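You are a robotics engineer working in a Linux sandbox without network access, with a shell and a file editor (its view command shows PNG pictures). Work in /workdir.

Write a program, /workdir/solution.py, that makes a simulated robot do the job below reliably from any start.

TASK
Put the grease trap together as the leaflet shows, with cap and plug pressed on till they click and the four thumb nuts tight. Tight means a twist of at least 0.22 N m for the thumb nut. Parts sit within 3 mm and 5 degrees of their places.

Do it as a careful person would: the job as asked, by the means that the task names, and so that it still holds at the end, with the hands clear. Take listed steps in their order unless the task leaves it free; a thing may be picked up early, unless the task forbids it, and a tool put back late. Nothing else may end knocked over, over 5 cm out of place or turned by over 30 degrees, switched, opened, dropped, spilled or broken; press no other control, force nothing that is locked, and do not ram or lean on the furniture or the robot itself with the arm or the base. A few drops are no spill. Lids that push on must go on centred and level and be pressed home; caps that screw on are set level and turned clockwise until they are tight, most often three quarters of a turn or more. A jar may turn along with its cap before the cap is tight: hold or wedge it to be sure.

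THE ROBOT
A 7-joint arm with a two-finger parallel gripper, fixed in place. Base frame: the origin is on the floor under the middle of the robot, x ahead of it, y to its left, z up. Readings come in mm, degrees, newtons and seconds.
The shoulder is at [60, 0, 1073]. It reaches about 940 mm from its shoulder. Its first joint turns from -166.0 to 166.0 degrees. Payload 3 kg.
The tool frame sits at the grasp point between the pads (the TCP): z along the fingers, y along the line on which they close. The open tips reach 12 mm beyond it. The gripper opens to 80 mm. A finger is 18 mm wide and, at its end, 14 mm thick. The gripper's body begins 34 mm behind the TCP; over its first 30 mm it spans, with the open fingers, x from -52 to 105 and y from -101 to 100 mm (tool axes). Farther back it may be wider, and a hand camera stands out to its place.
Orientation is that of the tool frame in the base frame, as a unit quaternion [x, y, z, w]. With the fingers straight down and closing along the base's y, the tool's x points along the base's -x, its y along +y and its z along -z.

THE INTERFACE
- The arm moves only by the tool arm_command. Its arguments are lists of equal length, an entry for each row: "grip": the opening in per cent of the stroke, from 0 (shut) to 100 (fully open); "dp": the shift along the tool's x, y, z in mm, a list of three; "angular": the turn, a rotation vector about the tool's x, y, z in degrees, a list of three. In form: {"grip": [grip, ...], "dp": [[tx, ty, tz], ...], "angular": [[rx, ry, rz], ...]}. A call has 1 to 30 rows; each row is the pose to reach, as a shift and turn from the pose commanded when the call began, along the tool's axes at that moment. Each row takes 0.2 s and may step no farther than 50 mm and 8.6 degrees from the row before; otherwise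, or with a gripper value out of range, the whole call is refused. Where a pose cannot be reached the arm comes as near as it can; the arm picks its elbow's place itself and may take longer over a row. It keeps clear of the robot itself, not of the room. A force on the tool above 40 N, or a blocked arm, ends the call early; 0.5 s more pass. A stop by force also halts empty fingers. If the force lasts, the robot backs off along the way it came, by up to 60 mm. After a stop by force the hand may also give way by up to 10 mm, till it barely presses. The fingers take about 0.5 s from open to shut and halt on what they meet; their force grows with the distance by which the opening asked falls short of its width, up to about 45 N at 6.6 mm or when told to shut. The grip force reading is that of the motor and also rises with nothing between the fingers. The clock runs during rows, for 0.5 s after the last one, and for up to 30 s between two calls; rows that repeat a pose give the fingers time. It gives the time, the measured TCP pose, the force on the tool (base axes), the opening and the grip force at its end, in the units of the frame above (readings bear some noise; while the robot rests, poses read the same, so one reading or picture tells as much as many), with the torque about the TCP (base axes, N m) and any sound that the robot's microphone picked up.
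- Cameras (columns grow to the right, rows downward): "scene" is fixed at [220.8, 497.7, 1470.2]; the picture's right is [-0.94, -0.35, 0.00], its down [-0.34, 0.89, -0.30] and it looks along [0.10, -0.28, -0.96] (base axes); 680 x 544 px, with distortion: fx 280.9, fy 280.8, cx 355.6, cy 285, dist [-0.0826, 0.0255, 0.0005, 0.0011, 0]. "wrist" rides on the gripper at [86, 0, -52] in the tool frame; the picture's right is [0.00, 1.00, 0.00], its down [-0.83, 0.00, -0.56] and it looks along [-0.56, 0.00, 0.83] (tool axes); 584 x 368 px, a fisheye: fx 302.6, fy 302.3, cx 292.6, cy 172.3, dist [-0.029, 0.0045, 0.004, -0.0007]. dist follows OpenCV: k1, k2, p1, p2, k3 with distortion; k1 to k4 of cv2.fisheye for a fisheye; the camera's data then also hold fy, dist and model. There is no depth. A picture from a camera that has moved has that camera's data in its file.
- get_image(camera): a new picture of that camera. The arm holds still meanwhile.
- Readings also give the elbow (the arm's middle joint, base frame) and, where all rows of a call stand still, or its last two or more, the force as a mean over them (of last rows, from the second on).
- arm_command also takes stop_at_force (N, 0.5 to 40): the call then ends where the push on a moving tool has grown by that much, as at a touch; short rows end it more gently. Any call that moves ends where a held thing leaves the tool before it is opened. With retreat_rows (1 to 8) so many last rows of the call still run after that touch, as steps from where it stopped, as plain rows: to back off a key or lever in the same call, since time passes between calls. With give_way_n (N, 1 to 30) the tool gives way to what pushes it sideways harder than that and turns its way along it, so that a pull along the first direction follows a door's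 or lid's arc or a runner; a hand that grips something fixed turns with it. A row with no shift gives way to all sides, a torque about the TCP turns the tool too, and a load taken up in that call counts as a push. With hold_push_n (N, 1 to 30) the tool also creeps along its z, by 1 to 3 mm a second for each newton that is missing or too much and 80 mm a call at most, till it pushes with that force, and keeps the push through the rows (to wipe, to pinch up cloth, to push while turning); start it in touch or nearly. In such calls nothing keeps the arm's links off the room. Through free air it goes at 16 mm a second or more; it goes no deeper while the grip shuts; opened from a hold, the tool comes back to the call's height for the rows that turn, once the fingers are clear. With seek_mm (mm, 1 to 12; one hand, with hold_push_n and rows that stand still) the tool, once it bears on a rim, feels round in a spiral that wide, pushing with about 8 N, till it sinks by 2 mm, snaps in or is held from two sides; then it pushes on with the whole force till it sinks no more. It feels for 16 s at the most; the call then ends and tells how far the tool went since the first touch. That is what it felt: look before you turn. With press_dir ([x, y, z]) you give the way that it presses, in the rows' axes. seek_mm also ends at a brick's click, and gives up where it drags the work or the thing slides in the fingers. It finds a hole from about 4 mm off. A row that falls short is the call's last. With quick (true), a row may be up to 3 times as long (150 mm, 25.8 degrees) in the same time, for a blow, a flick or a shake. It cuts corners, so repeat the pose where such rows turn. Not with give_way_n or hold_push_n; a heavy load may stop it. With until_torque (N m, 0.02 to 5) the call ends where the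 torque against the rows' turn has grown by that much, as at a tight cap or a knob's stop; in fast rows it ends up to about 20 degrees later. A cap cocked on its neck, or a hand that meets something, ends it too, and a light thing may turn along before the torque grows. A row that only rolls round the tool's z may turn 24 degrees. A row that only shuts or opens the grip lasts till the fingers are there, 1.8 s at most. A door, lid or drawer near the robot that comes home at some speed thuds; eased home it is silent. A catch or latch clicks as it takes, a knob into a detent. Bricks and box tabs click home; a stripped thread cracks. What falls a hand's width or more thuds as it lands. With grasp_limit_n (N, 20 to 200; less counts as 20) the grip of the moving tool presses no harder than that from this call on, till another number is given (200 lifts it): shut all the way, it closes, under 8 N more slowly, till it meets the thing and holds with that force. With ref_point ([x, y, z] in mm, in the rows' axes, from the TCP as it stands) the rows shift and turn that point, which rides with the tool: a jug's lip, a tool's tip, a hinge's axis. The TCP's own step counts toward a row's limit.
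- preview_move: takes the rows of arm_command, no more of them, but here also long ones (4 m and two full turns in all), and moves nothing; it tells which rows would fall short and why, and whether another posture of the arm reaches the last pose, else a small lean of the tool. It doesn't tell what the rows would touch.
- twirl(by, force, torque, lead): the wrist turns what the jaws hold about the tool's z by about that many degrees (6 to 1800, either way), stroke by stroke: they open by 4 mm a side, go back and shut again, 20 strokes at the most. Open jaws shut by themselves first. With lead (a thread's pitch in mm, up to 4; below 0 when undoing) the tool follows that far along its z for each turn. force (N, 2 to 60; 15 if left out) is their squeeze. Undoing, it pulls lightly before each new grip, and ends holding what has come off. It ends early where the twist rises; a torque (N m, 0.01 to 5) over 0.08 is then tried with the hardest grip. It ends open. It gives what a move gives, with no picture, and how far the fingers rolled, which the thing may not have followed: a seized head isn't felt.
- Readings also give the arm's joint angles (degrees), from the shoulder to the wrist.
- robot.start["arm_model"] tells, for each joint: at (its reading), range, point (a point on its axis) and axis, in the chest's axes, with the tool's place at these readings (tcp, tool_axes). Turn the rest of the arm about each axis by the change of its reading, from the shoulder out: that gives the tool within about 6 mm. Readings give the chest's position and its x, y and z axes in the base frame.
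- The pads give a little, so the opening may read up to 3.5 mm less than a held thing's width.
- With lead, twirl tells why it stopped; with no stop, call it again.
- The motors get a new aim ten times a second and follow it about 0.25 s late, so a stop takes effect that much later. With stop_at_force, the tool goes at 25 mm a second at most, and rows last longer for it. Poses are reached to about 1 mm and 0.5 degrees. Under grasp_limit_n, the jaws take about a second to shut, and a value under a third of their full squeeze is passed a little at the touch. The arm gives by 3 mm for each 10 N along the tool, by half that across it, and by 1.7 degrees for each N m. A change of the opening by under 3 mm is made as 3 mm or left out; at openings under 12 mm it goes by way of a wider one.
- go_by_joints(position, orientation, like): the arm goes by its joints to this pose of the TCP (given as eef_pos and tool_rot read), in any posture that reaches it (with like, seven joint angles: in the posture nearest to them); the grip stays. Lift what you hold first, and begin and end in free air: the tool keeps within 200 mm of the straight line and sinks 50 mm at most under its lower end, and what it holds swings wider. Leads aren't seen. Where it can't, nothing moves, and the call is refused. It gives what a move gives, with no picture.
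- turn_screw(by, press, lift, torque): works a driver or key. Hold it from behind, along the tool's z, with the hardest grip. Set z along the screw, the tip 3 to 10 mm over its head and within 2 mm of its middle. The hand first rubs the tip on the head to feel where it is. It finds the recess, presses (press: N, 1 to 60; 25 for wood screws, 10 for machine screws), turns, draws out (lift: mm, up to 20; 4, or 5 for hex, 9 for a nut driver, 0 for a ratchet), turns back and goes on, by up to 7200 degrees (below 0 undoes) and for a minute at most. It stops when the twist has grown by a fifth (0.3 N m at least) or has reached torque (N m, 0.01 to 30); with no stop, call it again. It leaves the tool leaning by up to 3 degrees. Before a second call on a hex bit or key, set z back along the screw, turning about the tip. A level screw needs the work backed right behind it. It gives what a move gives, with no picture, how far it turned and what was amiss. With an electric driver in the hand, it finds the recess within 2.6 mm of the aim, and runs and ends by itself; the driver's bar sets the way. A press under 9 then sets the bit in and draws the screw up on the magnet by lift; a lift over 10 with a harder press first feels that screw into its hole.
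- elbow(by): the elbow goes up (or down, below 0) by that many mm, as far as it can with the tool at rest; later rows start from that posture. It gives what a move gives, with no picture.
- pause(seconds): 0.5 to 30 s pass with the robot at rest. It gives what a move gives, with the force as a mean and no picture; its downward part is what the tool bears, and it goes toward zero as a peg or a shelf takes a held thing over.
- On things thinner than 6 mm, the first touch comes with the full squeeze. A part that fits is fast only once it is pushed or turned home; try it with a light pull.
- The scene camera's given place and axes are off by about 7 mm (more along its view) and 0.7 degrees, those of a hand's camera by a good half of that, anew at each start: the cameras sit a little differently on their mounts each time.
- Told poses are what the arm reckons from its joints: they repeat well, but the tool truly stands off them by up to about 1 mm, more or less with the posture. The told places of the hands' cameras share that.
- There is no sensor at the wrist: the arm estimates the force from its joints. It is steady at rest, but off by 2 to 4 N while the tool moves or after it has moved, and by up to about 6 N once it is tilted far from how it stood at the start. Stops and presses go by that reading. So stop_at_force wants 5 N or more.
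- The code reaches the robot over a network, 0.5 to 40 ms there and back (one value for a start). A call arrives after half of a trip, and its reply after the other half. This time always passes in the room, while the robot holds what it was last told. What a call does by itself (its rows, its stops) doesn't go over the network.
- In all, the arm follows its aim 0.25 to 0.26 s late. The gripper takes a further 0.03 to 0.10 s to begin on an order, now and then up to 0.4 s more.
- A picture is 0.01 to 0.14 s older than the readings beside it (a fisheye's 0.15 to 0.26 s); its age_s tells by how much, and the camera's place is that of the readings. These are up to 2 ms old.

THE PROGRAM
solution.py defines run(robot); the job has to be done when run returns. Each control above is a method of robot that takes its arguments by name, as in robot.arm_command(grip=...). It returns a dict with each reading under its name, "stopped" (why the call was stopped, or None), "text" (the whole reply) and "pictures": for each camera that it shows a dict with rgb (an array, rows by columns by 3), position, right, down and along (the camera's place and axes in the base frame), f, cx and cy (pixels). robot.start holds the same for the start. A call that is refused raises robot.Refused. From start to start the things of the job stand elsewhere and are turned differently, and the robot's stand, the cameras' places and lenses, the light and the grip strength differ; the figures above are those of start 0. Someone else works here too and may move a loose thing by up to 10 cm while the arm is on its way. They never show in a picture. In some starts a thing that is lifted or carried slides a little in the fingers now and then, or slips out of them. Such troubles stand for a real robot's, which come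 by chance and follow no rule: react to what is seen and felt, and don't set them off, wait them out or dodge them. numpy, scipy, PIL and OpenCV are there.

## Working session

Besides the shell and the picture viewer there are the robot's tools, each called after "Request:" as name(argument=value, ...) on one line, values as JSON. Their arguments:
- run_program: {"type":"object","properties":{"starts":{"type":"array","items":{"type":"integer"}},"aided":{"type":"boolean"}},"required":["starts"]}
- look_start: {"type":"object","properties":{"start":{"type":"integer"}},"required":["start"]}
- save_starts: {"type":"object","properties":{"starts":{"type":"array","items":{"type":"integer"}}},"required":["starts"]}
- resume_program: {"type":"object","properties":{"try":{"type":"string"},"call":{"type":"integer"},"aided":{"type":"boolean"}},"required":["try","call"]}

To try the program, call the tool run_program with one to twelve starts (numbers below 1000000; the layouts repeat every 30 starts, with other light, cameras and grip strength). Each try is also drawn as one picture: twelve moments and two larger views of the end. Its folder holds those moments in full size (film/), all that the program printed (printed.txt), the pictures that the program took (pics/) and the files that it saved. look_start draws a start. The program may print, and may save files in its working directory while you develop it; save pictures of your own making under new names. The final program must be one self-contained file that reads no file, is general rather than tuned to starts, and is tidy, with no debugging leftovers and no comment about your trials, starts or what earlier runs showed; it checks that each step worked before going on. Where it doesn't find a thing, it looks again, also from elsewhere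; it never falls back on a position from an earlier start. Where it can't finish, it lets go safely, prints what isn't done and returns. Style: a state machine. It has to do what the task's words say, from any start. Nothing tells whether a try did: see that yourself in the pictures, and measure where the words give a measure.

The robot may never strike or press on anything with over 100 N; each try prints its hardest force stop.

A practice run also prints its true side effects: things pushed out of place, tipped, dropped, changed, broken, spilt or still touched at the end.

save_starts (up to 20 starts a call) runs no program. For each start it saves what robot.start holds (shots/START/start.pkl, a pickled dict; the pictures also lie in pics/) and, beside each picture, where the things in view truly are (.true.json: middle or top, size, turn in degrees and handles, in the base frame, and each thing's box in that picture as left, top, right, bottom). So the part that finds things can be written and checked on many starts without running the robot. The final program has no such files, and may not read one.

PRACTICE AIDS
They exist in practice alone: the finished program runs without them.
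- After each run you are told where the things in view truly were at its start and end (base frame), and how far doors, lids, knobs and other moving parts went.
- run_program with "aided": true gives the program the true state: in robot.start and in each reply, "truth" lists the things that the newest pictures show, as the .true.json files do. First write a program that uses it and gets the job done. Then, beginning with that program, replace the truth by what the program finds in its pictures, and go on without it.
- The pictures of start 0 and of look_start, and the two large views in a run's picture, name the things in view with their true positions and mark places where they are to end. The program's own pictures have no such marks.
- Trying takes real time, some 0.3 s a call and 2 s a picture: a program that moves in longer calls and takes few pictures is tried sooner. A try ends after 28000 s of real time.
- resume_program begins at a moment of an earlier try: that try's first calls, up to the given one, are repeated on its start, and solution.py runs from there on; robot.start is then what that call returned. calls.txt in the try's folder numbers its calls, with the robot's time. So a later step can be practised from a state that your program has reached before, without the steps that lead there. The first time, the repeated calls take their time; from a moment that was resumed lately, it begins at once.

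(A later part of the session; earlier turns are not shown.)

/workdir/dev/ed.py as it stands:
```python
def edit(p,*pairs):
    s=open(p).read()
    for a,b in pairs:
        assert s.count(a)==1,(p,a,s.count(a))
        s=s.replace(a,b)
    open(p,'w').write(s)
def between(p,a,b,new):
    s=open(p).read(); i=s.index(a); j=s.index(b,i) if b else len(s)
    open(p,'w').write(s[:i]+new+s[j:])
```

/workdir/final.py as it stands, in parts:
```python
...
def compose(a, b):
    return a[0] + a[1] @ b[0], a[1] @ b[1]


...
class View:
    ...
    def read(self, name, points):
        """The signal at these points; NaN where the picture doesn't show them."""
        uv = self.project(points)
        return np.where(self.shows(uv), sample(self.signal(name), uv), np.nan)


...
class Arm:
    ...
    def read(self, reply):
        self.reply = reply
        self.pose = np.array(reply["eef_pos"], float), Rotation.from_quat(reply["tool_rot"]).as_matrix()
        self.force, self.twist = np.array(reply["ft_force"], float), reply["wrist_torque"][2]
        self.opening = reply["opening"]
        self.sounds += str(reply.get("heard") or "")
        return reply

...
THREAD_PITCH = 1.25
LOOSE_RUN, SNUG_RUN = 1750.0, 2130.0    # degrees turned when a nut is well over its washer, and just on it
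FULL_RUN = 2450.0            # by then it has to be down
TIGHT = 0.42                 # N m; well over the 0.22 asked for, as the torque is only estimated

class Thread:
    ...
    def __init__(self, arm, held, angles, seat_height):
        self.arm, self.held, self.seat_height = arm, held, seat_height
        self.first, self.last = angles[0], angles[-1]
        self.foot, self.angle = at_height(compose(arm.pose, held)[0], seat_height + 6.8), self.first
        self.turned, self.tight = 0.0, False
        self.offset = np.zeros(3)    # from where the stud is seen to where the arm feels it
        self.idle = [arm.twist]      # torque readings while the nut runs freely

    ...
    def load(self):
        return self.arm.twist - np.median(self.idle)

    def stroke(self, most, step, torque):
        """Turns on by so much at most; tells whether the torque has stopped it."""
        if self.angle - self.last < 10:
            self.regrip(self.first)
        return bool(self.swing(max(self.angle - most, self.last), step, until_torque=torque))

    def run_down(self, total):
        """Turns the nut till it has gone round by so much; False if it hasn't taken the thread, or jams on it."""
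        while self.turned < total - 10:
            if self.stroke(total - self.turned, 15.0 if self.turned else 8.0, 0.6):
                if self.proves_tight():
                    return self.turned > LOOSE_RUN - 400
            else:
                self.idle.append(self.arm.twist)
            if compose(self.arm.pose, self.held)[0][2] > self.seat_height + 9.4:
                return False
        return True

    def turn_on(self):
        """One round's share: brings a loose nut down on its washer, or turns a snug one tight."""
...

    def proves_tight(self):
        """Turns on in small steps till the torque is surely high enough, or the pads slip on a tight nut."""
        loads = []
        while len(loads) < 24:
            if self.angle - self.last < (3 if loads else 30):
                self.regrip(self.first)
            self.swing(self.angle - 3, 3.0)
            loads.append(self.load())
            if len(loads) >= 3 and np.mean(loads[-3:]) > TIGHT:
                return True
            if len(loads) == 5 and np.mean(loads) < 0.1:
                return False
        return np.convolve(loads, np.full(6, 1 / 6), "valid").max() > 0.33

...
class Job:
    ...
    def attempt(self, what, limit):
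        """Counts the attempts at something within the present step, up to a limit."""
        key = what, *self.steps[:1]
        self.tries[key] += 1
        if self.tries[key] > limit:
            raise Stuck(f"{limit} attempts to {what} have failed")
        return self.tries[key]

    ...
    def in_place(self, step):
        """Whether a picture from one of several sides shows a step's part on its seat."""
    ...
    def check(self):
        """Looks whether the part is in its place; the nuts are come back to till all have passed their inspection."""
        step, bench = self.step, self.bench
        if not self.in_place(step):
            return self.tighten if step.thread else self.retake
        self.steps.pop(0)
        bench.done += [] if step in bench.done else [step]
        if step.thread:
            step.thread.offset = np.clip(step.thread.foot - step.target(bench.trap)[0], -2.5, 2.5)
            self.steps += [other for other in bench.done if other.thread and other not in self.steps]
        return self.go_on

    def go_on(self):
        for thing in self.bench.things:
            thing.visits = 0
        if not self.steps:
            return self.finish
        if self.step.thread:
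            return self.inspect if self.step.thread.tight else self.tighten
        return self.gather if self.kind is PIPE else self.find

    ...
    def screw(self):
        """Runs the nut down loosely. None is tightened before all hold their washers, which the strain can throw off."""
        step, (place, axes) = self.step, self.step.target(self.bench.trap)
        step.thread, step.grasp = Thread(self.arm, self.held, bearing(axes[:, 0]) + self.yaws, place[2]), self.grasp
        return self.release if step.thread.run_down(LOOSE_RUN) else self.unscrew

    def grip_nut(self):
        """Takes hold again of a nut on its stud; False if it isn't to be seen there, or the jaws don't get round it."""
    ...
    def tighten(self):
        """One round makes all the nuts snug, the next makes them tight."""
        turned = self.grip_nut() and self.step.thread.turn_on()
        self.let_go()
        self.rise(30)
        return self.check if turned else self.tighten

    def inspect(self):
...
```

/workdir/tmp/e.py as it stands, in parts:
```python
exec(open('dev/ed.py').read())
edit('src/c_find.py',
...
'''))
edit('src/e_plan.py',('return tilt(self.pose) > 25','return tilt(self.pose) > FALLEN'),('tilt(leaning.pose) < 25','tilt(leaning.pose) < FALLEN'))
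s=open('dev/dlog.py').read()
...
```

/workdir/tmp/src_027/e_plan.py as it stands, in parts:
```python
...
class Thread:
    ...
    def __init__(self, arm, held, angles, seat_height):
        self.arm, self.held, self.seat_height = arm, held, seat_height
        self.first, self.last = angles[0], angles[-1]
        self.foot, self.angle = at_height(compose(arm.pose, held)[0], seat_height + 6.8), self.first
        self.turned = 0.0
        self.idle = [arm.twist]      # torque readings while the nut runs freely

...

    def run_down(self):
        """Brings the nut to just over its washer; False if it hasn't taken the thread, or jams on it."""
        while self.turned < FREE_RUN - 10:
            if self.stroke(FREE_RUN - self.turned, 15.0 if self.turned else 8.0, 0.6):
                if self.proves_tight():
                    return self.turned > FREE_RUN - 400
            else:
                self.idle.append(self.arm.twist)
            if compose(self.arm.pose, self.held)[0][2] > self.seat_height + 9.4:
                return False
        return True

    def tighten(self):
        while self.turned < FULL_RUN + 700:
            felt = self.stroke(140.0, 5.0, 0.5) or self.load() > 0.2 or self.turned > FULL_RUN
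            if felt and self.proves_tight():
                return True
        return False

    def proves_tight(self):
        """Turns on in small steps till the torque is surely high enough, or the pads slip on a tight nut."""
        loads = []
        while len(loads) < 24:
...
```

```bash
cd /workdir && cat src/a_base.py src/b_view.py
```

```text
"""Puts the grease trap together: plates, basket, dip pipe, cap, lid, plug, washers, thumb nuts.

Lengths are in mm and angles in degrees. A pose is a pair (position, axes) in the base frame.
"""
from collections import Counter
from contextlib import suppress
from dataclasses import dataclass, field, replace

import cv2
import numpy as np
from scipy.spatial.transform import Rotation

TABLE = 740.0
UP = np.array([0.0, 0.0, 1.0])

# ---------------------------------------------------------------- geometry


def unit(v):
    v = np.asarray(v, float)
    return v / np.linalg.norm(v, axis=-1, keepdims=True)


def turn(vector):
    return Rotation.from_rotvec(vector, degrees=True).as_matrix()


def rotvec(axes):
    return Rotation.from_matrix(axes).as_rotvec(degrees=True)


def yawed(angle):
    c, s = np.cos(np.radians(angle)), np.sin(np.radians(angle))
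    return np.array([[c, -s, 0.0], [s, c, 0.0], [0.0, 0.0, 1.0]])


def bearing(v):
    return float(np.degrees(np.arctan2(v[1], v[0])))


def wrap(angle, low=-180.0, period=360.0):
    return (angle - low) % period + low


def tilt(pose):
    return float(np.degrees(np.arccos(np.clip(pose[1][2, 2], -1, 1))))


def angle_between(a, b):
    return float(np.degrees(np.arccos(np.clip((np.trace(a[1].T @ b[1]) - 1) / 2, -1, 1))))


def at_height(p, z):
    return np.array([p[0], p[1], z], float)


def apart(p, q):
    return float(np.hypot(p[0] - q[0], p[1] - q[1]))


def compose(a, b):
    return a[0] + a[1] @ b[0], a[1] @ b[1]


def inverse(a):
    return -a[1].T @ a[0], a[1].T


def carry(pose, points):
    """Points given in the frame of a pose, in the frame that the pose is given in."""
    return np.asarray(points, float) @ pose[1].T + pose[0]


def standing(x, y, yaw=0.0, z=TABLE):
    return np.array([x, y, z], float), yawed(yaw)


def shifted(pose, by):
    return pose[0] + by, pose[1]


def spun(pose, angle):
    return pose[0], pose[1] @ yawed(angle)


# ---------------------------------------------------------------- the hand's camera

CAMERA_PLACE = np.array([86.0, 0.0, -52.0])
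HUES = {"red": (0, 13), "orange": (22, 11), "yellow": (48, 13), "green": (138, 38), "blue": (219, 22)}


def sample(image, uv):
    flat = np.ascontiguousarray(uv.reshape(-1, uv.shape[-2], 2), np.float32)
    return cv2.remap(image, flat, None, cv2.INTER_CUBIC, borderMode=cv2.BORDER_REPLICATE).reshape(uv.shape[:-1])


def corners(low, high):
    return np.array([[x, y, z] for x in (low[0], high[0]) for y in (low[1], high[1]) for z in (low[2], high[2])], float)


def balanced(rgb):
    """The picture without its colour cast, taking most of what it shows for grey. Burnt-out channels follow the others."""
    lit = rgb[(rgb.max(2) > 30) & (rgb.max(2) < 235)]
    even = lit / np.median(lit / lit.mean(1, keepdims=True), axis=0)
    grey = lit[np.ptp(even, axis=1) < 0.22 * even.max(1)].mean(0)
    even = rgb * (grey.mean() / grey)
    return np.where(rgb > 245, np.maximum(even, np.median(even, axis=2, keepdims=True)), even)


class View:
    """A picture of the hand's camera. The mount is that camera's error: a shift and a turn in its own axes."""

    def __init__(self, picture, tool_position, opening, mount):
        self.focal = np.array([picture["f"], picture["fy"]])
        self.centre = np.array([picture["cx"], picture["cy"]])
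        self.lens = np.array(picture["dist"], float)
        told = Rotation.from_matrix(np.column_stack([picture["right"], picture["down"], picture["along"]])).as_matrix()
        nominal = Rotation.from_matrix([[0, -0.8271, -0.5621], [1, 0, 0], [0, -0.5621, 0.8271]]).as_matrix()
        self.tool = np.array(tool_position, float), told @ nominal.T
        self.told = carry(self.tool, CAMERA_PLACE), told
        self.remount(mount)
        rgb = picture["rgb"].astype(np.float32)
        self.rgb = cv2.GaussianBlur(balanced(rgb), (0, 0), 0.7)
        self.signals = {}
        self.clear = np.zeros(rgb.shape[:2], np.uint8)
        self.clear[3:-34, 3:-3] = 1
        self.clear[cv2.dilate((cv2.blur(rgb.max(2), (5, 5)) < 1.5).astype(np.uint8), np.ones((15, 15))) > 0] = 0
        for side in (-1, 1):
            y = side * (opening / 2 + np.array([-1.5, 15.0, 30.0]))
            self.hide(carry(self.tool, np.vstack([corners((-10, y[0], -12), (10, y[1], 13)),
                                                  corners((-12, y[0], -36), (12, y[2], -22))])))

    def remount(self, mount):
        self.eye, self.axes = compose(self.told, (mount[:3], turn(mount[3:])))

    def hide(self, points):
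        """Leaves out the part of the picture that a body with these corners covers."""
        spread = (points[:, None] + points[None]).reshape(-1, 3) / 2
        cv2.fillConvexPoly(self.clear, cv2.convexHull(np.round(self.project(spread)).astype(np.int32)), 0)

    def project(self, points):
        p = (np.asarray(points, float) - self.eye) @ self.axes
        off = np.hypot(p[..., 0], p[..., 1]) + 1e-9
        angle = np.minimum(np.arctan2(off, p[..., 2]), 1.6)
        bent = angle * np.polyval([*self.lens[::-1], 1.0], angle ** 2)
        return p[..., :2] * (bent / off)[..., None] * self.focal + self.centre

    def rays(self, uv):
        p = (np.asarray(uv, float) - self.centre) / self.focal
        bent = np.linalg.norm(p, axis=-1) + 1e-9
        angle = bent
        for _ in range(6):
            angle = bent / np.polyval([*self.lens[::-1], 1.0], angle ** 2)
        return np.concatenate([p * (np.sin(angle) / bent)[..., None], np.cos(angle)[..., None]], -1) @ self.axes.T

    def on_level(self, uv, z):
        ray = self.rays(uv)
        return self.eye + ray * ((z - self.eye[2]) / np.minimum(ray[..., 2], -1e-3))[..., None]

    def shows(self, uv):
        u, v = np.round(uv[..., 0]).astype(int), np.round(uv[..., 1]).astype(int)
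        rows, columns = self.clear.shape
        return self.clear[np.clip(v, 0, rows - 1), np.clip(u, 0, columns - 1)] > 0

    def signal(self, name):
        """'light' and 'dark' are brightness, 'black' is the nuts' bluish dark, a colour is its strength,
        and 'is ' with a colour goes from 0 to 1."""
        if name not in self.signals:
            if name in ("light", "dark"):
                image = self.rgb.mean(2) * (1 if name == "light" else -1)
            elif name == "black":
                bluish = np.clip(cv2.GaussianBlur(self.rgb[..., 2] - self.rgb[..., 0], (0, 0), 0.8), -8, 8)
                image = -80 * np.log(np.maximum(self.rgb.mean(2) - 2.5 * bluish, 0) + 10)
            else:
                hue, strength = cv2.split(cv2.cvtColor(self.rgb, cv2.COLOR_RGB2HSV))[0], np.ptp(self.rgb, axis=2)
                middle, width = HUES[name.split()[-1]]
                near = np.clip(1.5 * (1.4 - np.abs(wrap(hue - middle)) / width), 0, 1)
                pure = np.clip((strength / (self.rgb.max(2) + 15) - 0.22) / 0.16, 0, 1)
                image = near * (pure if name.startswith("is ") else strength)
            self.signals[name] = image.astype(np.float32)
        return self.signals[name]

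    def read(self, name, points):
        """The signal at these points; NaN where the picture doesn't show them."""
        uv = self.project(points)
        return np.where(self.shows(uv), sample(self.signal(name), uv), np.nan)


# ---------------------------------------------------------------- fitting outlines to pictures


class Edge:
    """Points on an edge of a model, with its direction and the way that leads out of the body.

    The kind says what the signal does there: 'falls' outwards, 'jumps' either way, or has a 'ridge' 3 mm wide.
    """

    def __init__(self, points, along, outward, signal, kind="falls", weight=1.0):
        self.points = np.asarray(points, float).reshape(-1, 3)
        self.along = np.broadcast_to(along, self.points.shape)
        self.outward = np.broadcast_to(outward, self.points.shape)
        self.signal, self.kind, self.weight = signal, kind, weight


def line_edge(a, b, outward, signal, kind="falls", weight=1.0, spacing=5.0):
    a, b = np.array(a, float), np.array(b, float)
    count = max(3, int(np.linalg.norm(b - a) / spacing))
    share = (np.arange(count)[:, None] + 0.5) / count
    return Edge(a + (b - a) * share, unit(b - a), outward, signal, kind, weight)


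def frame_edges(centre, half_x, half_y, signal, kind="falls", weight=1.0, margin=2.0, spacing=5.0):
    """The four sides of a level rectangle."""
    edges = []
    for out, run in (([half_x, 0, 0], [0, half_y - margin, 0]), ([0, half_y, 0], [half_x - margin, 0, 0])):
        for side in (-1, 1):
            middle = np.add(centre, np.multiply(out, side))
            edges.append(line_edge(middle - run, middle + run, unit(out) * side, signal, kind, weight, spacing))
    return edges


def arc_edge(centre, radius, signal, kind="falls", weight=1.0, middle=0.0, span=360.0, count=36, hole=False):
    angle = np.radians(middle + span * ((np.arange(count) + 0.5) / count - 0.5))
    out = np.column_stack([np.cos(angle), np.sin(angle), 0 * angle])
    return Edge(np.add(centre, out * radius), np.cross(UP, out), -out if hole else out, signal, kind, weight)


def block_edges(eye, low, high, signal, weight=1.0, spacing=4.0):
    """The outline of a block as it is seen from the eye, less its foot."""
    faces = [(axis, side) for axis in range(3) for side in (0, 1)]
    bounds = np.array([low, high], float)
    seen = {(axis, side): (eye[axis] - bounds[side, axis]) * (2 * side - 1) > 0 for axis, side in faces}
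    edges = []
    for first in faces:
        for second in faces:
            if first[0] != second[0] and seen[first] and not seen[second] and (2, 0) not in (first, second):
                ends = bounds.copy()
                outward = np.zeros(3)
                for axis, side in (first, second):
                    ends[:, axis] = bounds[side, axis]
                    outward[axis] = 2 * side - 1
                inset = 0.08 * (ends[1] - ends[0])
                edges.append(line_edge(ends[0] + inset, ends[1] - inset, outward, signal, "falls", weight, spacing))
    return edges


@dataclass
class Drum:
    """A stretch of a turned part: its heights, its radius, the signal that shows it, and its lobes."""
    low: float
    top: float
    radius: float
    signal: str
    lobes: int = 0
    depth: float = 0.0

    def size(self, angle):
        return self.radius - self.depth * (1 - np.cos(self.lobes * angle)) / 2

    def contains(self, points):
        x, y, z = np.moveaxis(points, -1, 0)
        return (z > self.low) & (z < self.top) & (np.hypot(x, y) < self.size(np.arctan2(y, x)))

    def outline(self, eye):
        """Points where its surface turns away from the eye, with the edge's direction and the way out."""
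        angle = np.linspace(0, 2 * np.pi, 8 * self.lobes or 2 * int(self.radius), endpoint=False)[:, None] + 0.05
        out = np.hstack([np.cos(angle), np.sin(angle), 0 * angle])
        along = unit(np.cross(UP, out) * self.size(angle) - out * self.depth * self.lobes * np.sin(self.lobes * angle) / 2)
        rim, normal = out * self.size(angle), np.cross(along, UP)
        facing = ((eye - rim) * normal).sum(1)
        parts = [np.stack([rim + UP * z, along, normal + UP * way])[:, (facing > 0) != ((eye[2] - z) * way > 0)]
                 for z, way in ((self.low, -1), (self.top, 1))]
        neighbours = np.array([np.roll(facing, 1), np.roll(facing, -1)])
        flanks = ((neighbours * facing < 0) & (np.abs(facing) <= np.abs(neighbours))).any(0)
        heights = np.linspace(self.low + 2, self.top - 2, min(int((self.top - self.low) / 3.5), 11))
        parts += [np.stack([rim + UP * z, 0 * rim + UP, normal])[:, flanks] for z in heights]
        return np.concatenate(parts, axis=1)


def turned_edges(eye, drums, kind="falls"):
    """The outline of a turned part from any side, less what the part itself hides."""
    edges = []
    for drum in drums:
        points, along, outward = drum.outline(eye)
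        ray = unit(points - eye)
        depths = np.arange(-36.0, 36.0, 2.0)
        beside = points + 0.6 * unit(outward - ray * (outward * ray).sum(1)[:, None])
        probes = beside[:, None] + ray[:, None] * depths[:, None]
        hidden = [other.contains(probes) & ((depths < 0) | (other.signal == drum.signal)) for other in drums]
        free = ~np.any(hidden, axis=(0, 2))
        edges += [Edge(points[free], along[free], outward[free], drum.signal, kind)] if free.any() else []
    return edges


def trace(view, pose, edge, reach):
    """Looks across an edge by so many pixels: where it was seen, the normal there, and how clearly."""
    points = carry(pose, edge.points)
    uv = view.project(points)
    along = unit(view.project(points + 0.5 * edge.along @ pose[1].T) - uv + 1e-9)
    normal = along[:, ::-1] * [1, -1]
    outward = ((view.project(points + 0.5 * edge.outward @ pose[1].T) - uv) * normal).sum(1) * 2
    normal *= np.where(outward < 0, -1, 1)[:, None]
    offsets = np.arange(-reach, reach + 0.01, 0.25 if reach < 5 else 0.5)
    image = view.signal(edge.signal)

    def profile(shift):
        return sample(image, uv[:, None] + normal[:, None] * (offsets + shift)[..., None])

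    if edge.kind == "ridge":
        side = np.clip(2.0 * np.abs(outward), 2.0, 7.0)[:, None]
        inside, outside = profile(-side), profile(side)
        top = (profile(-0.2 * side) + profile(0.2 * side)) / 2
        response = np.minimum(top - inside, top - outside) + 0.1 * (top - inside)
    else:
        response = profile(-1.0) - profile(1.0)
        response = np.abs(response) if edge.kind == "jumps" else response
    best = (response * (1 - 0.4 * (offsets / reach) ** 2)).argmax(1).clip(1, len(offsets) - 2)
    rows = np.arange(len(uv))
    for _ in range(2):
        best = (best + np.argmax([response[rows, best + k] for k in (-1, 0, 1)], axis=0) - 1).clip(1, len(offsets) - 2)
    before, peak, after = (response[rows, best + k] for k in (-1, 0, 1))
    bend = np.minimum(before - 2 * peak + after, -1e-6)
    offset = offsets[best] + np.clip(0.5 * (before - after) / bend, -1, 1) * (offsets[1] - offsets[0])
    found = uv + normal * offset[:, None]
    shown = view.shows(uv) & view.shows(uv + 3 * normal) & view.shows(uv - 3 * normal)
    clarity = np.clip((peak - 2.0) / 8.0, 0, 1) * (peak >= np.maximum(before, after)) * shown
    return found, normal, clarity, shown


class Fit:
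    """Moves a model until its edges lie on those of the pictures.

    model(eye) gives the edges that show from a place; freedom gives, for shifts along the axes (the model's, unless
    others are given) and turns about them, how far off the guess may be (0 holds it). With a mount, the camera's
    error is found as well.
    """

    def __init__(self, views, model, guess, freedom, reaches=(8, 5, 3, 2), mount=None, axes=None):
        self.views, self.model, self.guess, self.mount = views, model, guess, mount
        self.axes = guess[1] if axes is None else axes
        spread = np.array([*freedom, *([0] * 6 if mount is None else [3, 3, 6, 0.5, 0.5, 0.5])], float)
        self.free = np.flatnonzero(spread)
        self.spread = spread[self.free]
        self.change = np.zeros(12)
        self.pose = self.apply(self.change)
        for reach in reaches:
            self.match(reach)
            self.solve(max(0.5, reach / 4))
        self.match(2.5)
        close = np.abs(self.misses(self.change)) < 1.2
        self.shown = float(self.visible.mean())
        self.support = float((self.clarity * close).sum() / max((self.weights * self.visible).sum(), 1e-6))

    def apply(self, change):
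        if self.mount is not None:
            for view in self.views:
                view.remount(self.mount + change[6:])
        return self.guess[0] + self.axes @ change[:3], turn(self.axes @ change[3:6]) @ self.guess[1]

    def match(self, reach):
        self.matches, columns = [], []
        for view in self.views:
            edges = self.model(carry(inverse(self.pose), view.eye))
            traces = [trace(view, self.pose, edge, reach) for edge in edges]
            found, normal, clarity, shown = (np.concatenate(part) for part in zip(*traces))
            weights = np.concatenate([np.full(len(edge.points), edge.weight) for edge in edges])
            self.matches.append((view, np.vstack([edge.points for edge in edges]), found, normal))
            columns.append((clarity * weights, weights, shown))
        self.clarity, self.weights, self.visible = (np.concatenate(part) for part in zip(*columns))

    def misses(self, change):
        pose = self.apply(change)
        return np.concatenate([((view.project(carry(pose, points)) - found) * normal).sum(1)
                               for view, points, found, normal in self.matches])

    def solve(self, scale):
        miss = self.misses(self.change)
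        slopes = np.column_stack([(self.misses(self.change + 0.01 * np.eye(12)[k]) - miss) * 100 for k in self.free])
        step = np.zeros(len(self.free))
        for width in (3 * scale, 2 * scale, scale, scale, scale):
            weight = self.clarity / (1 + ((miss + slopes @ step) / width) ** 2) ** 2
            step = -np.linalg.solve((slopes.T * weight) @ slopes + np.diag(self.spread ** -2.0),
                                    (slopes.T * weight) @ miss + self.change[self.free] / self.spread ** 2)
        self.change[self.free] += step
        self.pose = self.apply(self.change)

    def support_in(self, view):
        return Fit([view], self.model, self.pose, [0.01] * 6, ()).support
```

```bash
cd /workdir && cat src/c_find.py
```

```text
# ---------------------------------------------------------------- what the things look like
# Each thing has its frame in the middle of its foot, x along its length. The trap's and the lid's x point to OUT.

RIM_X, RIM_Y, RIM_Z = 134.6, 79.65, 152.5
FLOOR_Z, LEDGE_Z, STUD_Z = 8.0, 66.0, 176.0
SOCKET = np.array([99.2, 0.0, 38.0])
STUDS = [(x, y) for x in (-80.0, 80.0) for y in (-98.0, 98.0)]
LID_Z, LID_TOP, PLUG_X = 152.0, 5.0, -88.0
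LID_X, LID_Y, ON_LID = 139.1, 111.1, TABLE + LID_Z + LID_TOP


def rim_edges(eye):
    return frame_edges((0, 0, RIM_Z), RIM_X, RIM_Y, "light", "ridge", margin=6.0)


def empty_trap_edges(eye):
    crossing = SOCKET + (eye - SOCKET) * (RIM_Z - SOCKET[2]) / (eye[2] - SOCKET[2])
    if abs(crossing[0]) > RIM_X - 20 or abs(crossing[1]) > RIM_Y - 20:
        return rim_edges(eye)
    return rim_edges(eye) + [arc_edge(SOCKET, 22.9, "blue", middle=bearing(SOCKET - eye), span=170, count=20),
                             arc_edge(SOCKET, 18.6, "blue", middle=bearing(eye - SOCKET), span=150, count=16, hole=True)]


def lid_edges(eye):
    edges = frame_edges((0, 0, LID_TOP), LID_X, LID_Y, "light", "jumps", margin=14.0, spacing=7.0)
    edges += [arc_edge((x * 127.1, y * 99.1, LID_TOP), 12.0, "light", "jumps", middle=bearing((x, y)), span=90, count=4)
              for x in (-1, 1) for y in (-1, 1)]
    edges += frame_edges((-118.2, -45, LID_TOP), 15.0, 9.2, "red", margin=1.0, spacing=3.0)
    edges += frame_edges((112.0, -45, LID_TOP), 18.0, 9.2, "blue", margin=1.0, spacing=3.0)
    return edges


def bare_lid_edges(eye):
    holes = [arc_edge((x, y, LID_TOP), 4.5, "dark", count=10) for x, y in STUDS]
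    return lid_edges(eye) + holes + [arc_edge((PLUG_X, 0, LID_TOP), 12.4, "dark", count=14)]


def plate_edges(eye, colour):
    edges = block_edges(eye, (-77.2, -2.1, 22.0), (77.2, 2.1, 139.0), colour, spacing=6.0)
    if abs(eye[1]) < 8 and abs(eye[0]) > 79:
        end = np.sign(eye[0])
        edges += [line_edge((77.2 * end, -1, 0), (77.2 * end, 1, 0), (end, 0, -1), colour, weight=3.0),
                  line_edge((77 * end, -1, 139), (77 * end, 1, 139), (end, 0, 1), colour, "jumps", 2.0)]
    return edges


def basket_edges(eye):
    return (frame_edges((0, 0, 51.0), 73.0, 35.4, "light", "ridge", 0.5, margin=4.0)
            + block_edges(eye, (-24.4, -5.6, 54.2), (24.4, 5.6, 77.4), "red", spacing=2.5))


def pipe_edges(eye):
    edges = turned_edges(eye, [Drum(0.0, 118.0, 18.0, "light")], "jumps")
    for z, way in ((0.0, -1), (118.0, 1)):
        if way * unit(eye - UP * z)[2] > 0.5:
            edges += [arc_edge(UP * z, 18.0, "light", middle=bearing(eye), span=180, count=14),
                      arc_edge(UP * z, 14.45, "light", count=28, hole=True)]
    return edges


def washer_edges(eye):
    return (turned_edges(eye, [Drum(0.0, 9.0, 13.1, "light")], "jumps")
            + [arc_edge((0, 0, 9), 4.4, "light", count=12, hole=True),
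               arc_edge((0, 0, 9), 12.8, "light", middle=bearing(eye), span=130, count=10)])


def standing_washer_edges(eye):
    """A washer on its edge, x downwards: the top of its rim is brighter than its faces and the bench."""
    arcs = [arc_edge(UP * z, 12.8, "light", middle=180, span=110, count=14) for z in (0, 9)]
    return washer_edges(eye)[:-2] + [Edge(arc.points, arc.along, UP * way, "light") for arc, way in zip(arcs, (-1, 1))]


def hub_edges(eye):
    """The foot of the brass hub under a nut's knob, which shows against any background from a low angle."""
    return [arc_edge((0, 0, 0), 8.2, "yellow", middle=bearing(eye), span=130, count=18)]


# ---------------------------------------------------------------- spotting things in a picture


def from_above(view, name, z, fineness=190):
    """The signal on a level, as seen from straight above: the picture, its points, and their spacing."""
    height = view.eye[2] - z
    step = max(1.0, height / fineness)
    middle = view.eye + unit(at_height(view.axes[:, 2], 0.0)) * 0.6 * height
    line = np.arange(-1.25 * height, 1.25 * height, step)
    points = np.stack(np.broadcast_arrays(middle[0] + line[None], middle[1] + line[:, None], z), -1)
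    return view.read(name, points).astype(np.float32), points, step


def peaks(score, least, spacing, count):
    tops = np.argwhere((score >= cv2.dilate(score, np.ones((spacing, spacing)))) & (score > least))
    return sorted(map(tuple, tops), key=lambda at: -score[at])[:count]


def spot_rings(view, z, signal, rings):
    """Places on a level that look like these rings, given as (outer radius, value), with the likeness."""
    image, points, step = from_above(view, signal, z)
    shown = np.isfinite(image).astype(np.float32)
    image = {"light": np.log(np.abs(image) + 12), "black": image / 80}.get(signal, image)
    image = np.nan_to_num(image - np.nanmean(image))
    half = int(rings[-1][0] / step)
    radius = np.hypot(*np.mgrid[-half:half + 1, -half:half + 1]) * step
    window = (radius <= rings[-1][0]).astype(np.float32)
    window /= window.sum()
    pattern = np.select([radius <= outer for outer, _ in rings], [value for _, value in rings]).astype(np.float32)
    share = cv2.filter2D(shown, -1, window)

    def mean(picture, kernel=1.0):
        return cv2.filter2D(picture, -1, kernel * window) / np.maximum(share, 0.1)

    level, model = mean(image), mean(shown, pattern)
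    spread = (np.abs(mean(image ** 2) - level ** 2) + 0.05 ** 2) * (np.abs(mean(shown, pattern ** 2) - model ** 2) + 1e-4)
    score = (mean(image, pattern) - level * model) / np.sqrt(spread) * np.clip(5 * share - 3.3, 0, 1)
    return [(standing(*points[at][:2]), float(score[at])) for at in peaks(score, 0.42, half | 1, 14)]


def patches(view, colour, z):
    """The outlines of the patches of a colour, laid on a level."""
    mask = ((view.signal("is " + colour) > 0.5) & (view.clear > 0)).astype(np.uint8)
    outlines = [c[:, 0] for c in cv2.findContours(mask, cv2.RETR_EXTERNAL, cv2.CHAIN_APPROX_NONE)[0] if len(c) > 12]
    return [view.on_level(c, z)[:, :2].astype(np.float32) for c in outlines if view.rays(c)[:, 2].max() < -0.25]


def sides(outline, tolerance):
    corner = cv2.approxPolyDP(cv2.convexHull(outline), tolerance, True)[:, 0].astype(float)
    return sorted(zip(corner, np.roll(corner, 1, 0)), key=lambda side: -apart(*side))


def spot_plate(view, z, colour):
    guesses = []
    for outline in patches(view, colour, z + 139):
        for a, b in [side for side in sides(outline, 3.5) if 125 < apart(*side) < 300][:4]:
            for end, way in ((a, unit(b - a)), (b, unit(a - b))):
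                guesses.append((standing(*(end + 77 * way), bearing(way)), 1.0))
    return guesses


def spot_basket(view, z):
    return [(standing(*cv2.minAreaRect(outline)[0], bearing(a - b)), 1.0) for outline in patches(view, "red", z + 67)
            if 350 < cv2.contourArea(outline) < 3200 for a, b in sides(outline, 2.0)[:3]]


def spot_lid(view, z):
    red, blue = ([np.array(cv2.minAreaRect(outline)[0]) for outline in patches(view, colour, z + LID_TOP)
                  if 200 < cv2.contourArea(cv2.convexHull(outline)) < 1100] for colour in ("red", "blue"))
    return [(standing(*((a + b) / 2 + yawed(bearing(b - a))[:2, :2] @ [3.1, 45.0]), bearing(b - a)), 1.0)
            for a in red for b in blue if abs(apart(a, b) - 230) < 14]


def best_turned(image, points, step, yaws, rate, count):
    """Rates a picture in each of these turns; the best places, each with its turn."""
    size, found = len(image), []
    for yaw in yaws:
        turning = cv2.getRotationMatrix2D((size / 2, size / 2), yaw, 1.0)
        _, best, _, at = cv2.minMaxLoc(rate(cv2.warpAffine(image, turning, (size, size))))
        column, row = cv2.invertAffineTransform(turning) @ [*at, 1.0]
        found.append((best, standing(*(points[0, 0, :2] + step * np.array([column, row])), yaw)))
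    return [(pose, 1.0) for _, pose in sorted(found, key=lambda f: -f[0])[:count]]


def spot_rim(view, z):
    """The rectangles of the rim's size that have the most thin bright line along their sides."""
    image, points, step = from_above(view, "light", z + RIM_Z, 110)
    shown = cv2.erode(np.isfinite(image).astype(np.uint8), np.ones((7, 7)))
    line = np.clip(cv2.morphologyEx(np.nan_to_num(image), cv2.MORPH_TOPHAT, np.ones((4, 4))) / 14, 0, 1)
    line = np.where(shown, cv2.dilate(line, np.ones((2, 2))), 0.25).astype(np.float32)
    long, short = round(RIM_X / step), round(RIM_Y / step)

    def rate(turned):
        rows, columns = cv2.blur(turned, (2 * long, 1)), cv2.blur(turned, (1, 2 * short))
        return np.roll(rows, short, 0) * np.roll(rows, -short, 0) * np.roll(columns, long, 1) * np.roll(columns, -long, 1)

    return best_turned(line, points, step, np.arange(0.0, 180.0, 1.5), rate, 4)


def spot_lying_pipe(view, z):
    """The bars of the pipe's size that have the clearest edges all round."""
    image, points, step = from_above(view, "light", z + 18, 150)
    long, short = round(59 / step), round(18.5 / step)

    def rate(turned):
        across, along = (np.clip(np.abs(np.nan_to_num(np.gradient(turned, axis=k))) / 5, 0, 1) for k in (0, 1))
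        rows = cv2.dilate(cv2.blur(across * (1 - along), (2 * long, 1)), np.ones((3, 1)))
        columns = cv2.dilate(cv2.blur(along, (1, short)), np.ones((1, 7)))
        return np.roll(rows, short, 0) * np.roll(rows, -short, 0) * np.sqrt(np.roll(columns, long, 1) * np.roll(columns, -long, 1))

    return best_turned(image, points, step, np.arange(0.0, 180.0, 3.0), rate, 8)


# ---------------------------------------------------------------- the kinds of thing


def ring(radius, heights, centre=(0.0, 0.0)):
    angle = np.linspace(0, 2 * np.pi, int(radius) + 3, endpoint=False)
    return np.array([[centre[0] + radius * np.cos(a), centre[1] + radius * np.sin(a), z] for a in angle for z in heights])


def fence(half_x, half_y, heights, centre=(0.0, 0.0)):
    flat = np.vstack([edge.points for edge in frame_edges((*centre, 0), half_x, half_y, "", margin=-2.0, spacing=7.0)])
    return np.vstack([flat + UP * z for z in heights])


@dataclass(eq=False)
class Kind:
    name: str
    edges: object            # its outline, as seen from a place
    spot: object             # guesses of its pose in a picture
    body: np.ndarray         # points on its surface
    period: float            # the turn after which it is the same again; 0 if it is round
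    width: float = 0.0       # between the jaws
    hold: float = 0.0        # the TCP's height over its foot
    floor: float = 2.0       # the height over its foot that the finger tips must stay above
    leeway: float = 0.0      # how far along its length it may be taken off its middle
    foot: float = TABLE      # the height at which it waits
    count: int = 1
    lobes: int = 0
    tilts: tuple = ()        # how it can lie when it has fallen over
    spot_fallen: object = None    # guesses of its pose then
    waist: float = 0.0       # the place on its axis at which it is taken then

    def __post_init__(self):
        self.extent = np.array([at_height(self.body.min(0), 0.0), self.body.max(0)])
        self.size, self.height = np.hypot(*self.extent[1, :2]), self.extent[1, 2]

    def outline(self, pose):
        return standing_washer_edges if self is WASHER and tilt(pose) > 45 else self.edges


def by_rings(height, signal, *rings):
    return lambda view, z: spot_rings(view, z + height, signal, rings)


def plate(name, colour):
    return Kind(name, lambda eye: plate_edges(eye, colour), lambda view, z: spot_plate(view, z, colour),
                fence(77, 2, np.linspace(7, 139, 12)), 180, 4.0, 131.0, leeway=45.0, foot=TABLE + 8)


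def knob(name, stem, head, likeness, width, hold, floor, count=1):
    """A lobed head on a short stem."""
    spot = by_rings(18, likeness, (head.radius, 1), (head.radius + 9, 0))
    return Kind(name, lambda eye: turned_edges(eye, (head, stem)), spot,
                np.vstack([ring(width / 2, (head.low, head.top)), ring(stem.radius, [0.0])]), 0, width, hold, floor,
                count=count, lobes=head.lobes, tilts=(54, 90, 180), spot_fallen=spot, waist=(head.low + head.top) / 2)


STUD_POINTS = np.vstack([ring(4, (158, 167, STUD_Z), stud) for stud in STUDS])
TRAP = Kind("trap", rim_edges, spot_rim, np.vstack(
    [fence(RIM_X + 1.5, RIM_Y + 1.5, np.linspace(8, 152, 13)), STUD_POINTS]
    + [fence(16, 14, (152,), stud) for stud in STUDS]
    + [fence(14, 27, np.linspace(72, 132, 6), (x, 0)) for x in (-150, 150)]), 180)
SCREEN, WEIR, SCUM = plate("screen plate", "green"), plate("weir plate", "yellow"), plate("scum plate", "blue")
PLATES = SCREEN, WEIR, SCUM
RACK = fence(86, 22, (0, 20))    # the share of the plates' stand that is round one plate
BASKET = Kind("basket", basket_edges, spot_basket,
              np.vstack([fence(74, 37, (15, 27, 39, 51)), fence(24, 6, (66, 78))]), 180, 12.0, 77.0, 56.0, 10.0)
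PIPE = Kind("dip pipe", pipe_edges, by_rings(118, "light", (14.4, 0), (18, 1), (22, 0)), ring(18, np.linspace(0, 118, 11)),
            0, 36.0, 120.0, tilts=(90,), spot_fallen=spot_lying_pipe, waist=100.0)
CAP = knob("cap", Drum(0, 10, 14, "blue"), Drum(10, 25.5, 19.8, "blue", 12, 1.0), "is blue", 40.0, 29.0, 11.4)
PLUG = knob("plug", Drum(0, 7.5, 12, "orange"), Drum(7.5, 23.5, 18.8, "orange", 10, 1.2), "is orange", 38.0, 26.0, 9.5)
LID = Kind("lid", bare_lid_edges, spot_lid,
           np.vstack([fence(LID_X, LID_Y, (LID_TOP,)), fence(39, 8, (20, 33))]), 360, 16.0, 23.0, 7.0, 12.0)
WASHER = Kind("washer", washer_edges, by_rings(9, "light", (4.4, 0.4), (13, 1), (19, 0)), ring(13, (0, 9)),
              0, 26.0, 13.7, 1.7, count=4, tilts=(90,), spot_fallen=by_rings(20, "light", (9, 1), (19, 0)), waist=4.5)
NUT = knob("thumb nut", Drum(0, 13.6, 8.2, "yellow"), Drum(13.6, 26, 17, "black", 6, 3.4), "black", 36.0, 23.0, 2.0, 4)
PRESSED = PIPE, CAP, PLUG
FALLEN = 25.0                # the tilt beyond which a part counts as lying
PARTS = [SCREEN, WEIR, SCUM, BASKET, PIPE, CAP, LID, PLUG, WASHER, NUT]


def best_of(fits):
    return max(fits, key=lambda fit: fit.support)


def middle_of(kind, pose):
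    return carry(pose, UP * kind.height / 2)


def fit_part(kind, views, guess, shift, rise=0.0, lean=0.0, reaches=(7, 4, 2.5)):
    """The fit near a guess; lobes are tried in two turns."""
    spin = 10.0 if kind.lobes else (shift / 2 if kind.period else 0.0)
    return best_of(Fit(views, kind.outline(guess), spun(guess, angle), (shift, shift, rise, lean, lean, spin), reaches)
                   for angle in ((0, 180 / kind.lobes) if kind.lobes else (0,)))


def fit_fallen(kind, views, middle, heading, z):
    """The best fit among the ways in which a part can lie on a level, about this middle."""
    fits, half_lobe = [], 180 / kind.lobes if kind.lobes else 0.0
    for angle in kind.tilts:
        for way in [0] if kind is PIPE else (0, half_lobe) if angle == 180 else range(0, 360, 45):
            axes = yawed(heading + way) @ turn([0, angle, 0]) @ yawed(half_lobe)
            guess = at_height(middle - axes[:, 2] * kind.height / 2, z - (kind.body @ axes[2]).min()), axes
            fits.append(Fit(views, kind.outline(guess), guess, (5, 5, 0, 0, 0, 15), (8, 4, 2.5), axes=np.eye(3)))
    return best_of(fits)


def fit_askew(kind, views, guess):
    """The best fit of a plate, the basket or the lid that leans on something, its top about where the guess has it."""
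    top = UP * kind.height
    guesses = [compose(guess, (top - turn([lean, 0, 0]) @ top, turn([lean, 0, 0])))
               for lean in (range(-24, 25, 12) if kind in PLATES else [0])]
    return best_of(fit_part(kind, views, guess, 8.0, 10.0, 8.0, (12, 8, 4, 2.5)) for guess in guesses)


def askew_fits(kind, view, views, z):
    """Such fits wherever one of the pictures has a likeness of the part, on a level or propped up over it."""
    fits = [fit_askew(kind, views, (at_height(place, z + rise), axes))
            for rise in ([0] if kind in PLATES else [0, 20]) for (place, axes), _ in kind.spot(view, z + rise)]
    return [fit for fit in fits if tilt(fit.pose) < FALLEN]


def seat_fits(kind, views, seat, rises):
    """Fits of a part that stands so far over its seat or beside it, or leans out of it."""
    guesses, fits = [shifted(seat, UP * rise) for rise in rises], []
    for foot, axes in [] if kind.period else list(guesses):
        for top in [top for (top, _), _ in kind.spot(views[0], foot[2]) if 4 < apart(top, foot) < 70]:
            guesses.append((at_height(top, foot[2]), axes))
            guesses += [(foot, turn(np.degrees(np.cross(UP, top - foot)) / kind.height) @ axes)] * (kind is PIPE)
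    for view in views if kind.period else []:
        fits += [fit for fit in askew_fits(kind, view, views, seat[0][2]) if apart(fit.pose[0], seat[0]) < 150]
    return fits + [fit_part(kind, views, guess, 6.0, 6.0, 5.0) for guess in guesses]


def sightings(kind, view, z, slack=0.0, fallen=False):
    """Things of a kind that a picture shows on a level, give or take the slack: (pose, score), the best first."""
    fits = [(fit_part(kind, [view], (at_height(place, z), axes), 6.0, slack, slack / 8), likeness)
            for (place, axes), likeness in kind.spot(view, z) if apart(place, SHOULDER) < 1000]
    upright = [fit.pose[0] for fit, _ in fits if fit.support > 0.7]
    for (place, axes), likeness in kind.spot_fallen(view, z) if fallen and kind.tilts else []:
        if likeness > 0.55 and apart(place, SHOULDER) < 1000 and all(apart(place, other) > 15 for other in upright):
            fits.append((fit_fallen(kind, [view], place, bearing(axes[:, 0]), z), min(0.9 * likeness, 0.8)))
    if fallen and kind.period and not upright:
        fits += [(fit, 0.8) for fit in askew_fits(kind, view, [view], z)]
    kept = []
    for pose, score in sorted(((fit.pose, fit.support * likeness * min(1.0, fit.shown / 0.7)) for fit, likeness in fits),
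                              key=lambda sighting: -sighting[1]):
        middle = middle_of(kind, pose)
        if score > 0.3 and all(apart(middle, middle_of(kind, other)) > (60 if kind.period else 20) for other, _ in kept):
            kept.append((pose, score))
    return kept
```

```bash
cd /workdir && cp -r src tmp/src_050 && python3 - <<'E'
exec(open('dev/ed.py').read())
edit('src/e_plan.py',
('''LOOSE_RUN, SNUG_RUN = 1750.0, 2130.0    # degrees turned when a nut is well over its washer, and just on it
FULL_RUN = 2450.0            # by then it has to be down
''','''LEAST_RUN = 1350.0           # degrees; a nut that binds earlier has jammed on its stud
SNUG_RUN = 2130.0            # it is about to bear on its washer
FULL_RUN = 2450.0            # by then it has to be down
'''),
('''        self.turned, self.tight = 0.0, False
''','''        self.turned = 0.0
'''))
between('src/e_plan.py','    def run_down(self, total):','    def proves_tight(self):','''    def run_down(self):
        """Turns the nut down to its washer; False if it hasn't taken the thread, or jams on it."""
        while self.turned < SNUG_RUN - 10:
            if self.stroke(SNUG_RUN - self.turned, 15.0 if self.turned else 8.0, 0.6):
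                if self.proves_tight():
                    return self.turned > LEAST_RUN
            else:
                self.idle.append(self.arm.twist)
            if compose(self.arm.pose, self.held)[0][2] > self.seat_height + 9.4:
                return False
        return True

    def turn_tight(self):
        """Turns on till the nut proves tight; False if it never does."""
        felt = True
        while not (felt and self.proves_tight()):
            if self.turned > FULL_RUN + 700:
                return False
            felt = self.stroke(140.0, 5.0, 0.5) or self.load() > 0.2 or self.turned > FULL_RUN
        return True

''')
edit('src/f_job.py',
('''        """Looks whether the part is in its place; the nuts are come back to till all have passed their inspection."""
        step, bench = self.step, self.bench
        if not self.in_place(step):
            return self.tighten if step.thread else self.retake
''','''        """Looks whether the part is in its place. Each nut that goes on calls for a second round over all of them."""
        step, bench = self.step, self.bench
        if not self.in_place(step):
            self.attempt("see it in its place", 8)
            return self.check if step.thread else self.retake
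'''),
('''        bench.done += [] if step in bench.done else [step]
''','''        bench.done.append(step)
'''),
('''            return self.inspect if self.step.thread.tight else self.tighten
''','''            return self.tighten
'''),
('''        """Runs the nut down loosely. None is tightened before all hold their washers, which the strain can throw off."""
''','''        """Runs the nut down its stud, and turns it tight."""
'''),
('''        return self.release if step.thread.run_down(LOOSE_RUN) else self.unscrew
''','''        return self.release if step.thread.run_down() and step.thread.turn_tight() else self.unscrew
'''),
('''        """One round makes all the nuts snug, the next makes them tight."""
        turned = self.grip_nut() and self.step.thread.turn_on()
''','''        """The second round: later nuts may have drawn the lid down from under the earlier ones."""
        tight = self.grip_nut() and self.step.thread.turn_tight()
'''),
('''        return self.check if turned else self.tighten
''','''        return self.inspect if tight else self.tighten
'''))
E
grep -n "between" dev/ed.py; cat dev/ed.py; sh dev/mk.sh; python3 dev/lint.py; sed -n '/def run_down/,/def undo/p' final.py; awk 'length>130{print FILENAME":"FNR": "length}' src/*
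```

```text
7:def between(p,a,b,new):
def edit(p,*pairs):
    s=open(p).read()
    for a,b in pairs:
        assert s.count(a)==1,(p,a,s.count(a))
        s=s.replace(a,b)
    open(p,'w').write(s)
def between(p,a,b,new):
    s=open(p).read(); i=s.index(a); j=s.index(b,i) if b else len(s)
    open(p,'w').write(s[:i]+new+s[j:])
undefined set()
unused set()
lines 2051 long 3
    def run_down(self):
        """Turns the nut down to its washer; False if it hasn't taken the thread, or jams on it."""
        while self.turned < SNUG_RUN - 10:
            if self.stroke(SNUG_RUN - self.turned, 15.0 if self.turned else 8.0, 0.6):
                if self.proves_tight():
                    return self.turned > LEAST_RUN
            else:
                self.idle.append(self.arm.twist)
            if compose(self.arm.pose, self.held)[0][2] > self.seat_height + 9.4:
                return False
        return True

    def turn_tight(self):
        """Turns on till the nut proves tight; False if it never does."""
        felt = True
        while not (felt and self.proves_tight()):
            if self.turned > FULL_RUN + 700:
                return False
            felt = self.stroke(140.0, 5.0, 0.5) or self.load() > 0.2 or self.turned > FULL_RUN
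        return True

    def proves_tight(self):
        """Turns on in small steps till the torque is surely high enough, or the pads slip on a tight nut."""
        loads = []
        while len(loads) < 24:
            if self.angle - self.last < (3 if loads else 30):
                self.regrip(self.first)
            self.swing(self.angle - 3, 3.0)
            loads.append(self.load())
            if len(loads) >= 3 and np.mean(loads[-3:]) > TIGHT:
                return True
            if len(loads) == 5 and np.mean(loads) < 0.1:
                return False
        return np.convolve(loads, np.full(6, 1 / 6), "valid").max() > 0.33

    def undo(self):
src/c_find.py:187: 131
src/f_job.py:219: 137
src/f_job.py:604: 131
```

```bash
cd /workdir && sed -n 187p src/c_find.py; sed -n '219p;604p' src/f_job.py; awk 'length>120{n++} END{print n}' final.py;  awk 'length>125{n++} END{print n}' final.py
```

```text
        return np.roll(rows, short, 0) * np.roll(rows, -short, 0) * np.sqrt(np.roll(columns, long, 1) * np.roll(columns, -long, 1))
        places = [from_polar([azimuth(bench.trap[0]) + a, r, TABLE, 0, 0, 0])[0] for r in (400, 620, 800) for a in (-50, -25, 0, 22, 44)]
        left = [("tighten and check the " if step.thread else "fit the ") + step.kind.name for step in self.steps if not step.tows]
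40
9
```

```bash
cd /workdir && awk 'length>120{print FILENAME":"FNR": "$0}' src/*
```

```text
src/b_view.py:18:     """The picture without its colour cast, taking most of what it shows for grey. Burnt-out channels follow the others."""
src/b_view.py:184:         along = unit(np.cross(UP, out) * self.size(angle) - out * self.depth * self.lobes * np.sin(self.lobes * angle) / 2)
src/c_find.py:22:                              arc_edge(SOCKET, 18.6, "blue", middle=bearing(eye - SOCKET), span=150, count=16, hole=True)]
src/c_find.py:114:     spread = (np.abs(mean(image ** 2) - level ** 2) + 0.05 ** 2) * (np.abs(mean(shown, pattern ** 2) - model ** 2) + 1e-4)
src/c_find.py:173:         return np.roll(rows, short, 0) * np.roll(rows, -short, 0) * np.roll(columns, long, 1) * np.roll(columns, -long, 1)
src/c_find.py:187:         return np.roll(rows, short, 0) * np.roll(rows, -short, 0) * np.sqrt(np.roll(columns, long, 1) * np.roll(columns, -long, 1))
src/c_find.py:197:     return np.array([[centre[0] + radius * np.cos(a), centre[1] + radius * np.sin(a), z] for a in angle for z in heights])
src/c_find.py:258: PIPE = Kind("dip pipe", pipe_edges, by_rings(118, "light", (14.4, 0), (18, 1), (22, 0)), ring(18, np.linspace(0, 118, 11)),
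src/c_find.py:336:     for pose, score in sorted(((fit.pose, fit.support * likeness * min(1.0, fit.shown / 0.7)) for fit, likeness in fits),
src/c_find.py:339:         if score > 0.3 and all(apart(middle, middle_of(kind, other)) > (60 if kind.period else 20) for other, _ in kept):
src/d_arm.py:48:     return WRIST_NEAR <= distance <= WRIST_FAR and SPIN_RANGE[0] <= spin <= SPIN_RANGE[1] and inwards >= 10 - distance / 8
src/d_arm.py:68:         if all(np.linalg.norm(b[0] - a[0]) <= step and angle_between(a, b) <= step_angle for a, b in zip(poses, poses[1:])):
src/d_arm.py:80:     return in_steps(lambda s: drawn_in(from_polar(first + (last - first) * s)) if 0 < s < 1 else (b if s else a), step, 8.2)
src/d_arm.py:118:             if self.least_opening and not self.gap and (self.opening < self.least_opening or "left the tool" in str(stopped)):
src/e_plan.py:28:     return [Step(SCREEN, (-46.3, 0, FLOOR_Z), 90), Step(WEIR, (6.2, 0, FLOOR_Z), 90), Step(SCUM, (57.8, 0, FLOOR_Z), 90),
src/e_plan.py:30:             Step(CAP, (SOCKET[0], 0, 117.5), early=3.0), Step(LID, (0, 0, LID_Z)), Step(PLUG, (PLUG_X, 0, 151.3), early=1.2),
src/e_plan.py:31:             *[Step(WASHER, (*stud, 157.0)) for stud in studs], *[Step(NUT, (*stud, 166.0), early=7.3) for stud in studs]]
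src/e_plan.py:66:         """Measures its pose in pictures from several sides, upright unless it is astray; False if they don't show it."""
src/e_plan.py:105:         return np.vstack([carry(self.trap, TRAP.body), *(carry(step.target(self.trap), step.kind.body) for step in self.done)])
src/e_plan.py:110:         rack = [carry(thing.pose, RACK) for thing in self.vacant + self.things if thing.kind in PLATES and thing.belief > SURE]
src/e_plan.py:136:         if thing.kind not in PLATES and any(place.covers(thing.middle, 20) for place in self.vacant if place.kind in PLATES):
src/e_plan.py:138:         return np.any(offset > (RIM_X, RIM_Y)) and not any(host.belief > 1 and host.covers(thing.middle) for host in hosts)
src/e_plan.py:182:         boxes += [((-10, inner, back), (10, gap / 2 + thick, front)), ((-10, -gap / 2 - thick, back), (10, -inner, front))]
src/e_plan.py:270:         """The thing's pose in the tool's frame. The jaws take out a lean; a round thing counts as turned like the hand."""
src/e_plan.py:330:     return (np.mean(costs[first:last]) + 300 / (last - first), yaws[first:last]) if last - first > 10 else (HOPELESS, yaws)
src/e_plan.py:379:             known[key] = crowding(own_room) + (HOPELESS if grasp.roll and overlap < 5 else DETOUR if aside else cost), aside
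src/e_plan.py:421:     return crowding(grasp.room(grasp.way_out(), later.obstacles(washer))) + 0.1 * abs(grasp.pitch) if grasp else HOPELESS
src/e_plan.py:433:                                   yawed(spin * share) @ axes), inverse(held)) for share in np.linspace(0, 1, length // 15 + 1)]
src/e_plan.py:480:         return compose((at_height(self.foot, max(self.foot[2] - fall, self.seat_height)), yawed(angle)), inverse(self.held))
src/e_plan.py:486:             angle += wrap(bearing(compose(self.arm.pose, self.held)[1][:, 0]) - angle, -60.0 if angle < self.angle else -300.0)
src/e_plan.py:548:             if self.turned < 10 and self.arm.line(drawn_in(shifted(self.arm.aim, UP * 9)), 1.5, stop_at_force=6) in (None, SHORT):
src/f_job.py:131:             fit = Fit([view], hub_edges if self.kind is NUT else self.kind.edges, expected, (3, 1, 0, 0, 0, 0), (8, 5, 2.5))
src/f_job.py:201:         blue = [np.mean([np.nan_to_num(view.read("is blue", carry(end, socket)[None])) for view in views]) for end in ends]
src/f_job.py:219:         places = [from_polar([azimuth(bench.trap[0]) + a, r, TABLE, 0, 0, 0])[0] for r in (400, 620, 800) for a in (-50, -25, 0, 22, 44)]
src/f_job.py:239:                 self.steps.insert(0, Step(PIPE, tuple(carry(inverse(bench.trap), washer.pose[0] + 3 * UP)), tows=washer))
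src/f_job.py:266:         fit = fit_part(self.kind, [view] + (self.views if self.kind in PLATES else []), thing.pose, 5.0, 2 * play, 5 * play)
src/f_job.py:358:         """Takes hold again of a part that has stopped short of its place or askew; if it isn't there, it has fallen off."""
src/f_job.py:452:             arm.grip(self.kind.width + JAW_PLAY)    # a plate that is askew in its guides comes straight when it is let go
src/f_job.py:462:         """A washer's rim has ten corners. Feels for them, and turns one to 45 degrees on the lid, where it lies firmly."""
src/f_job.py:604:         left = [("tighten and check the " if step.thread else "fit the ") + step.kind.name for step in self.steps if not step.tows]
```

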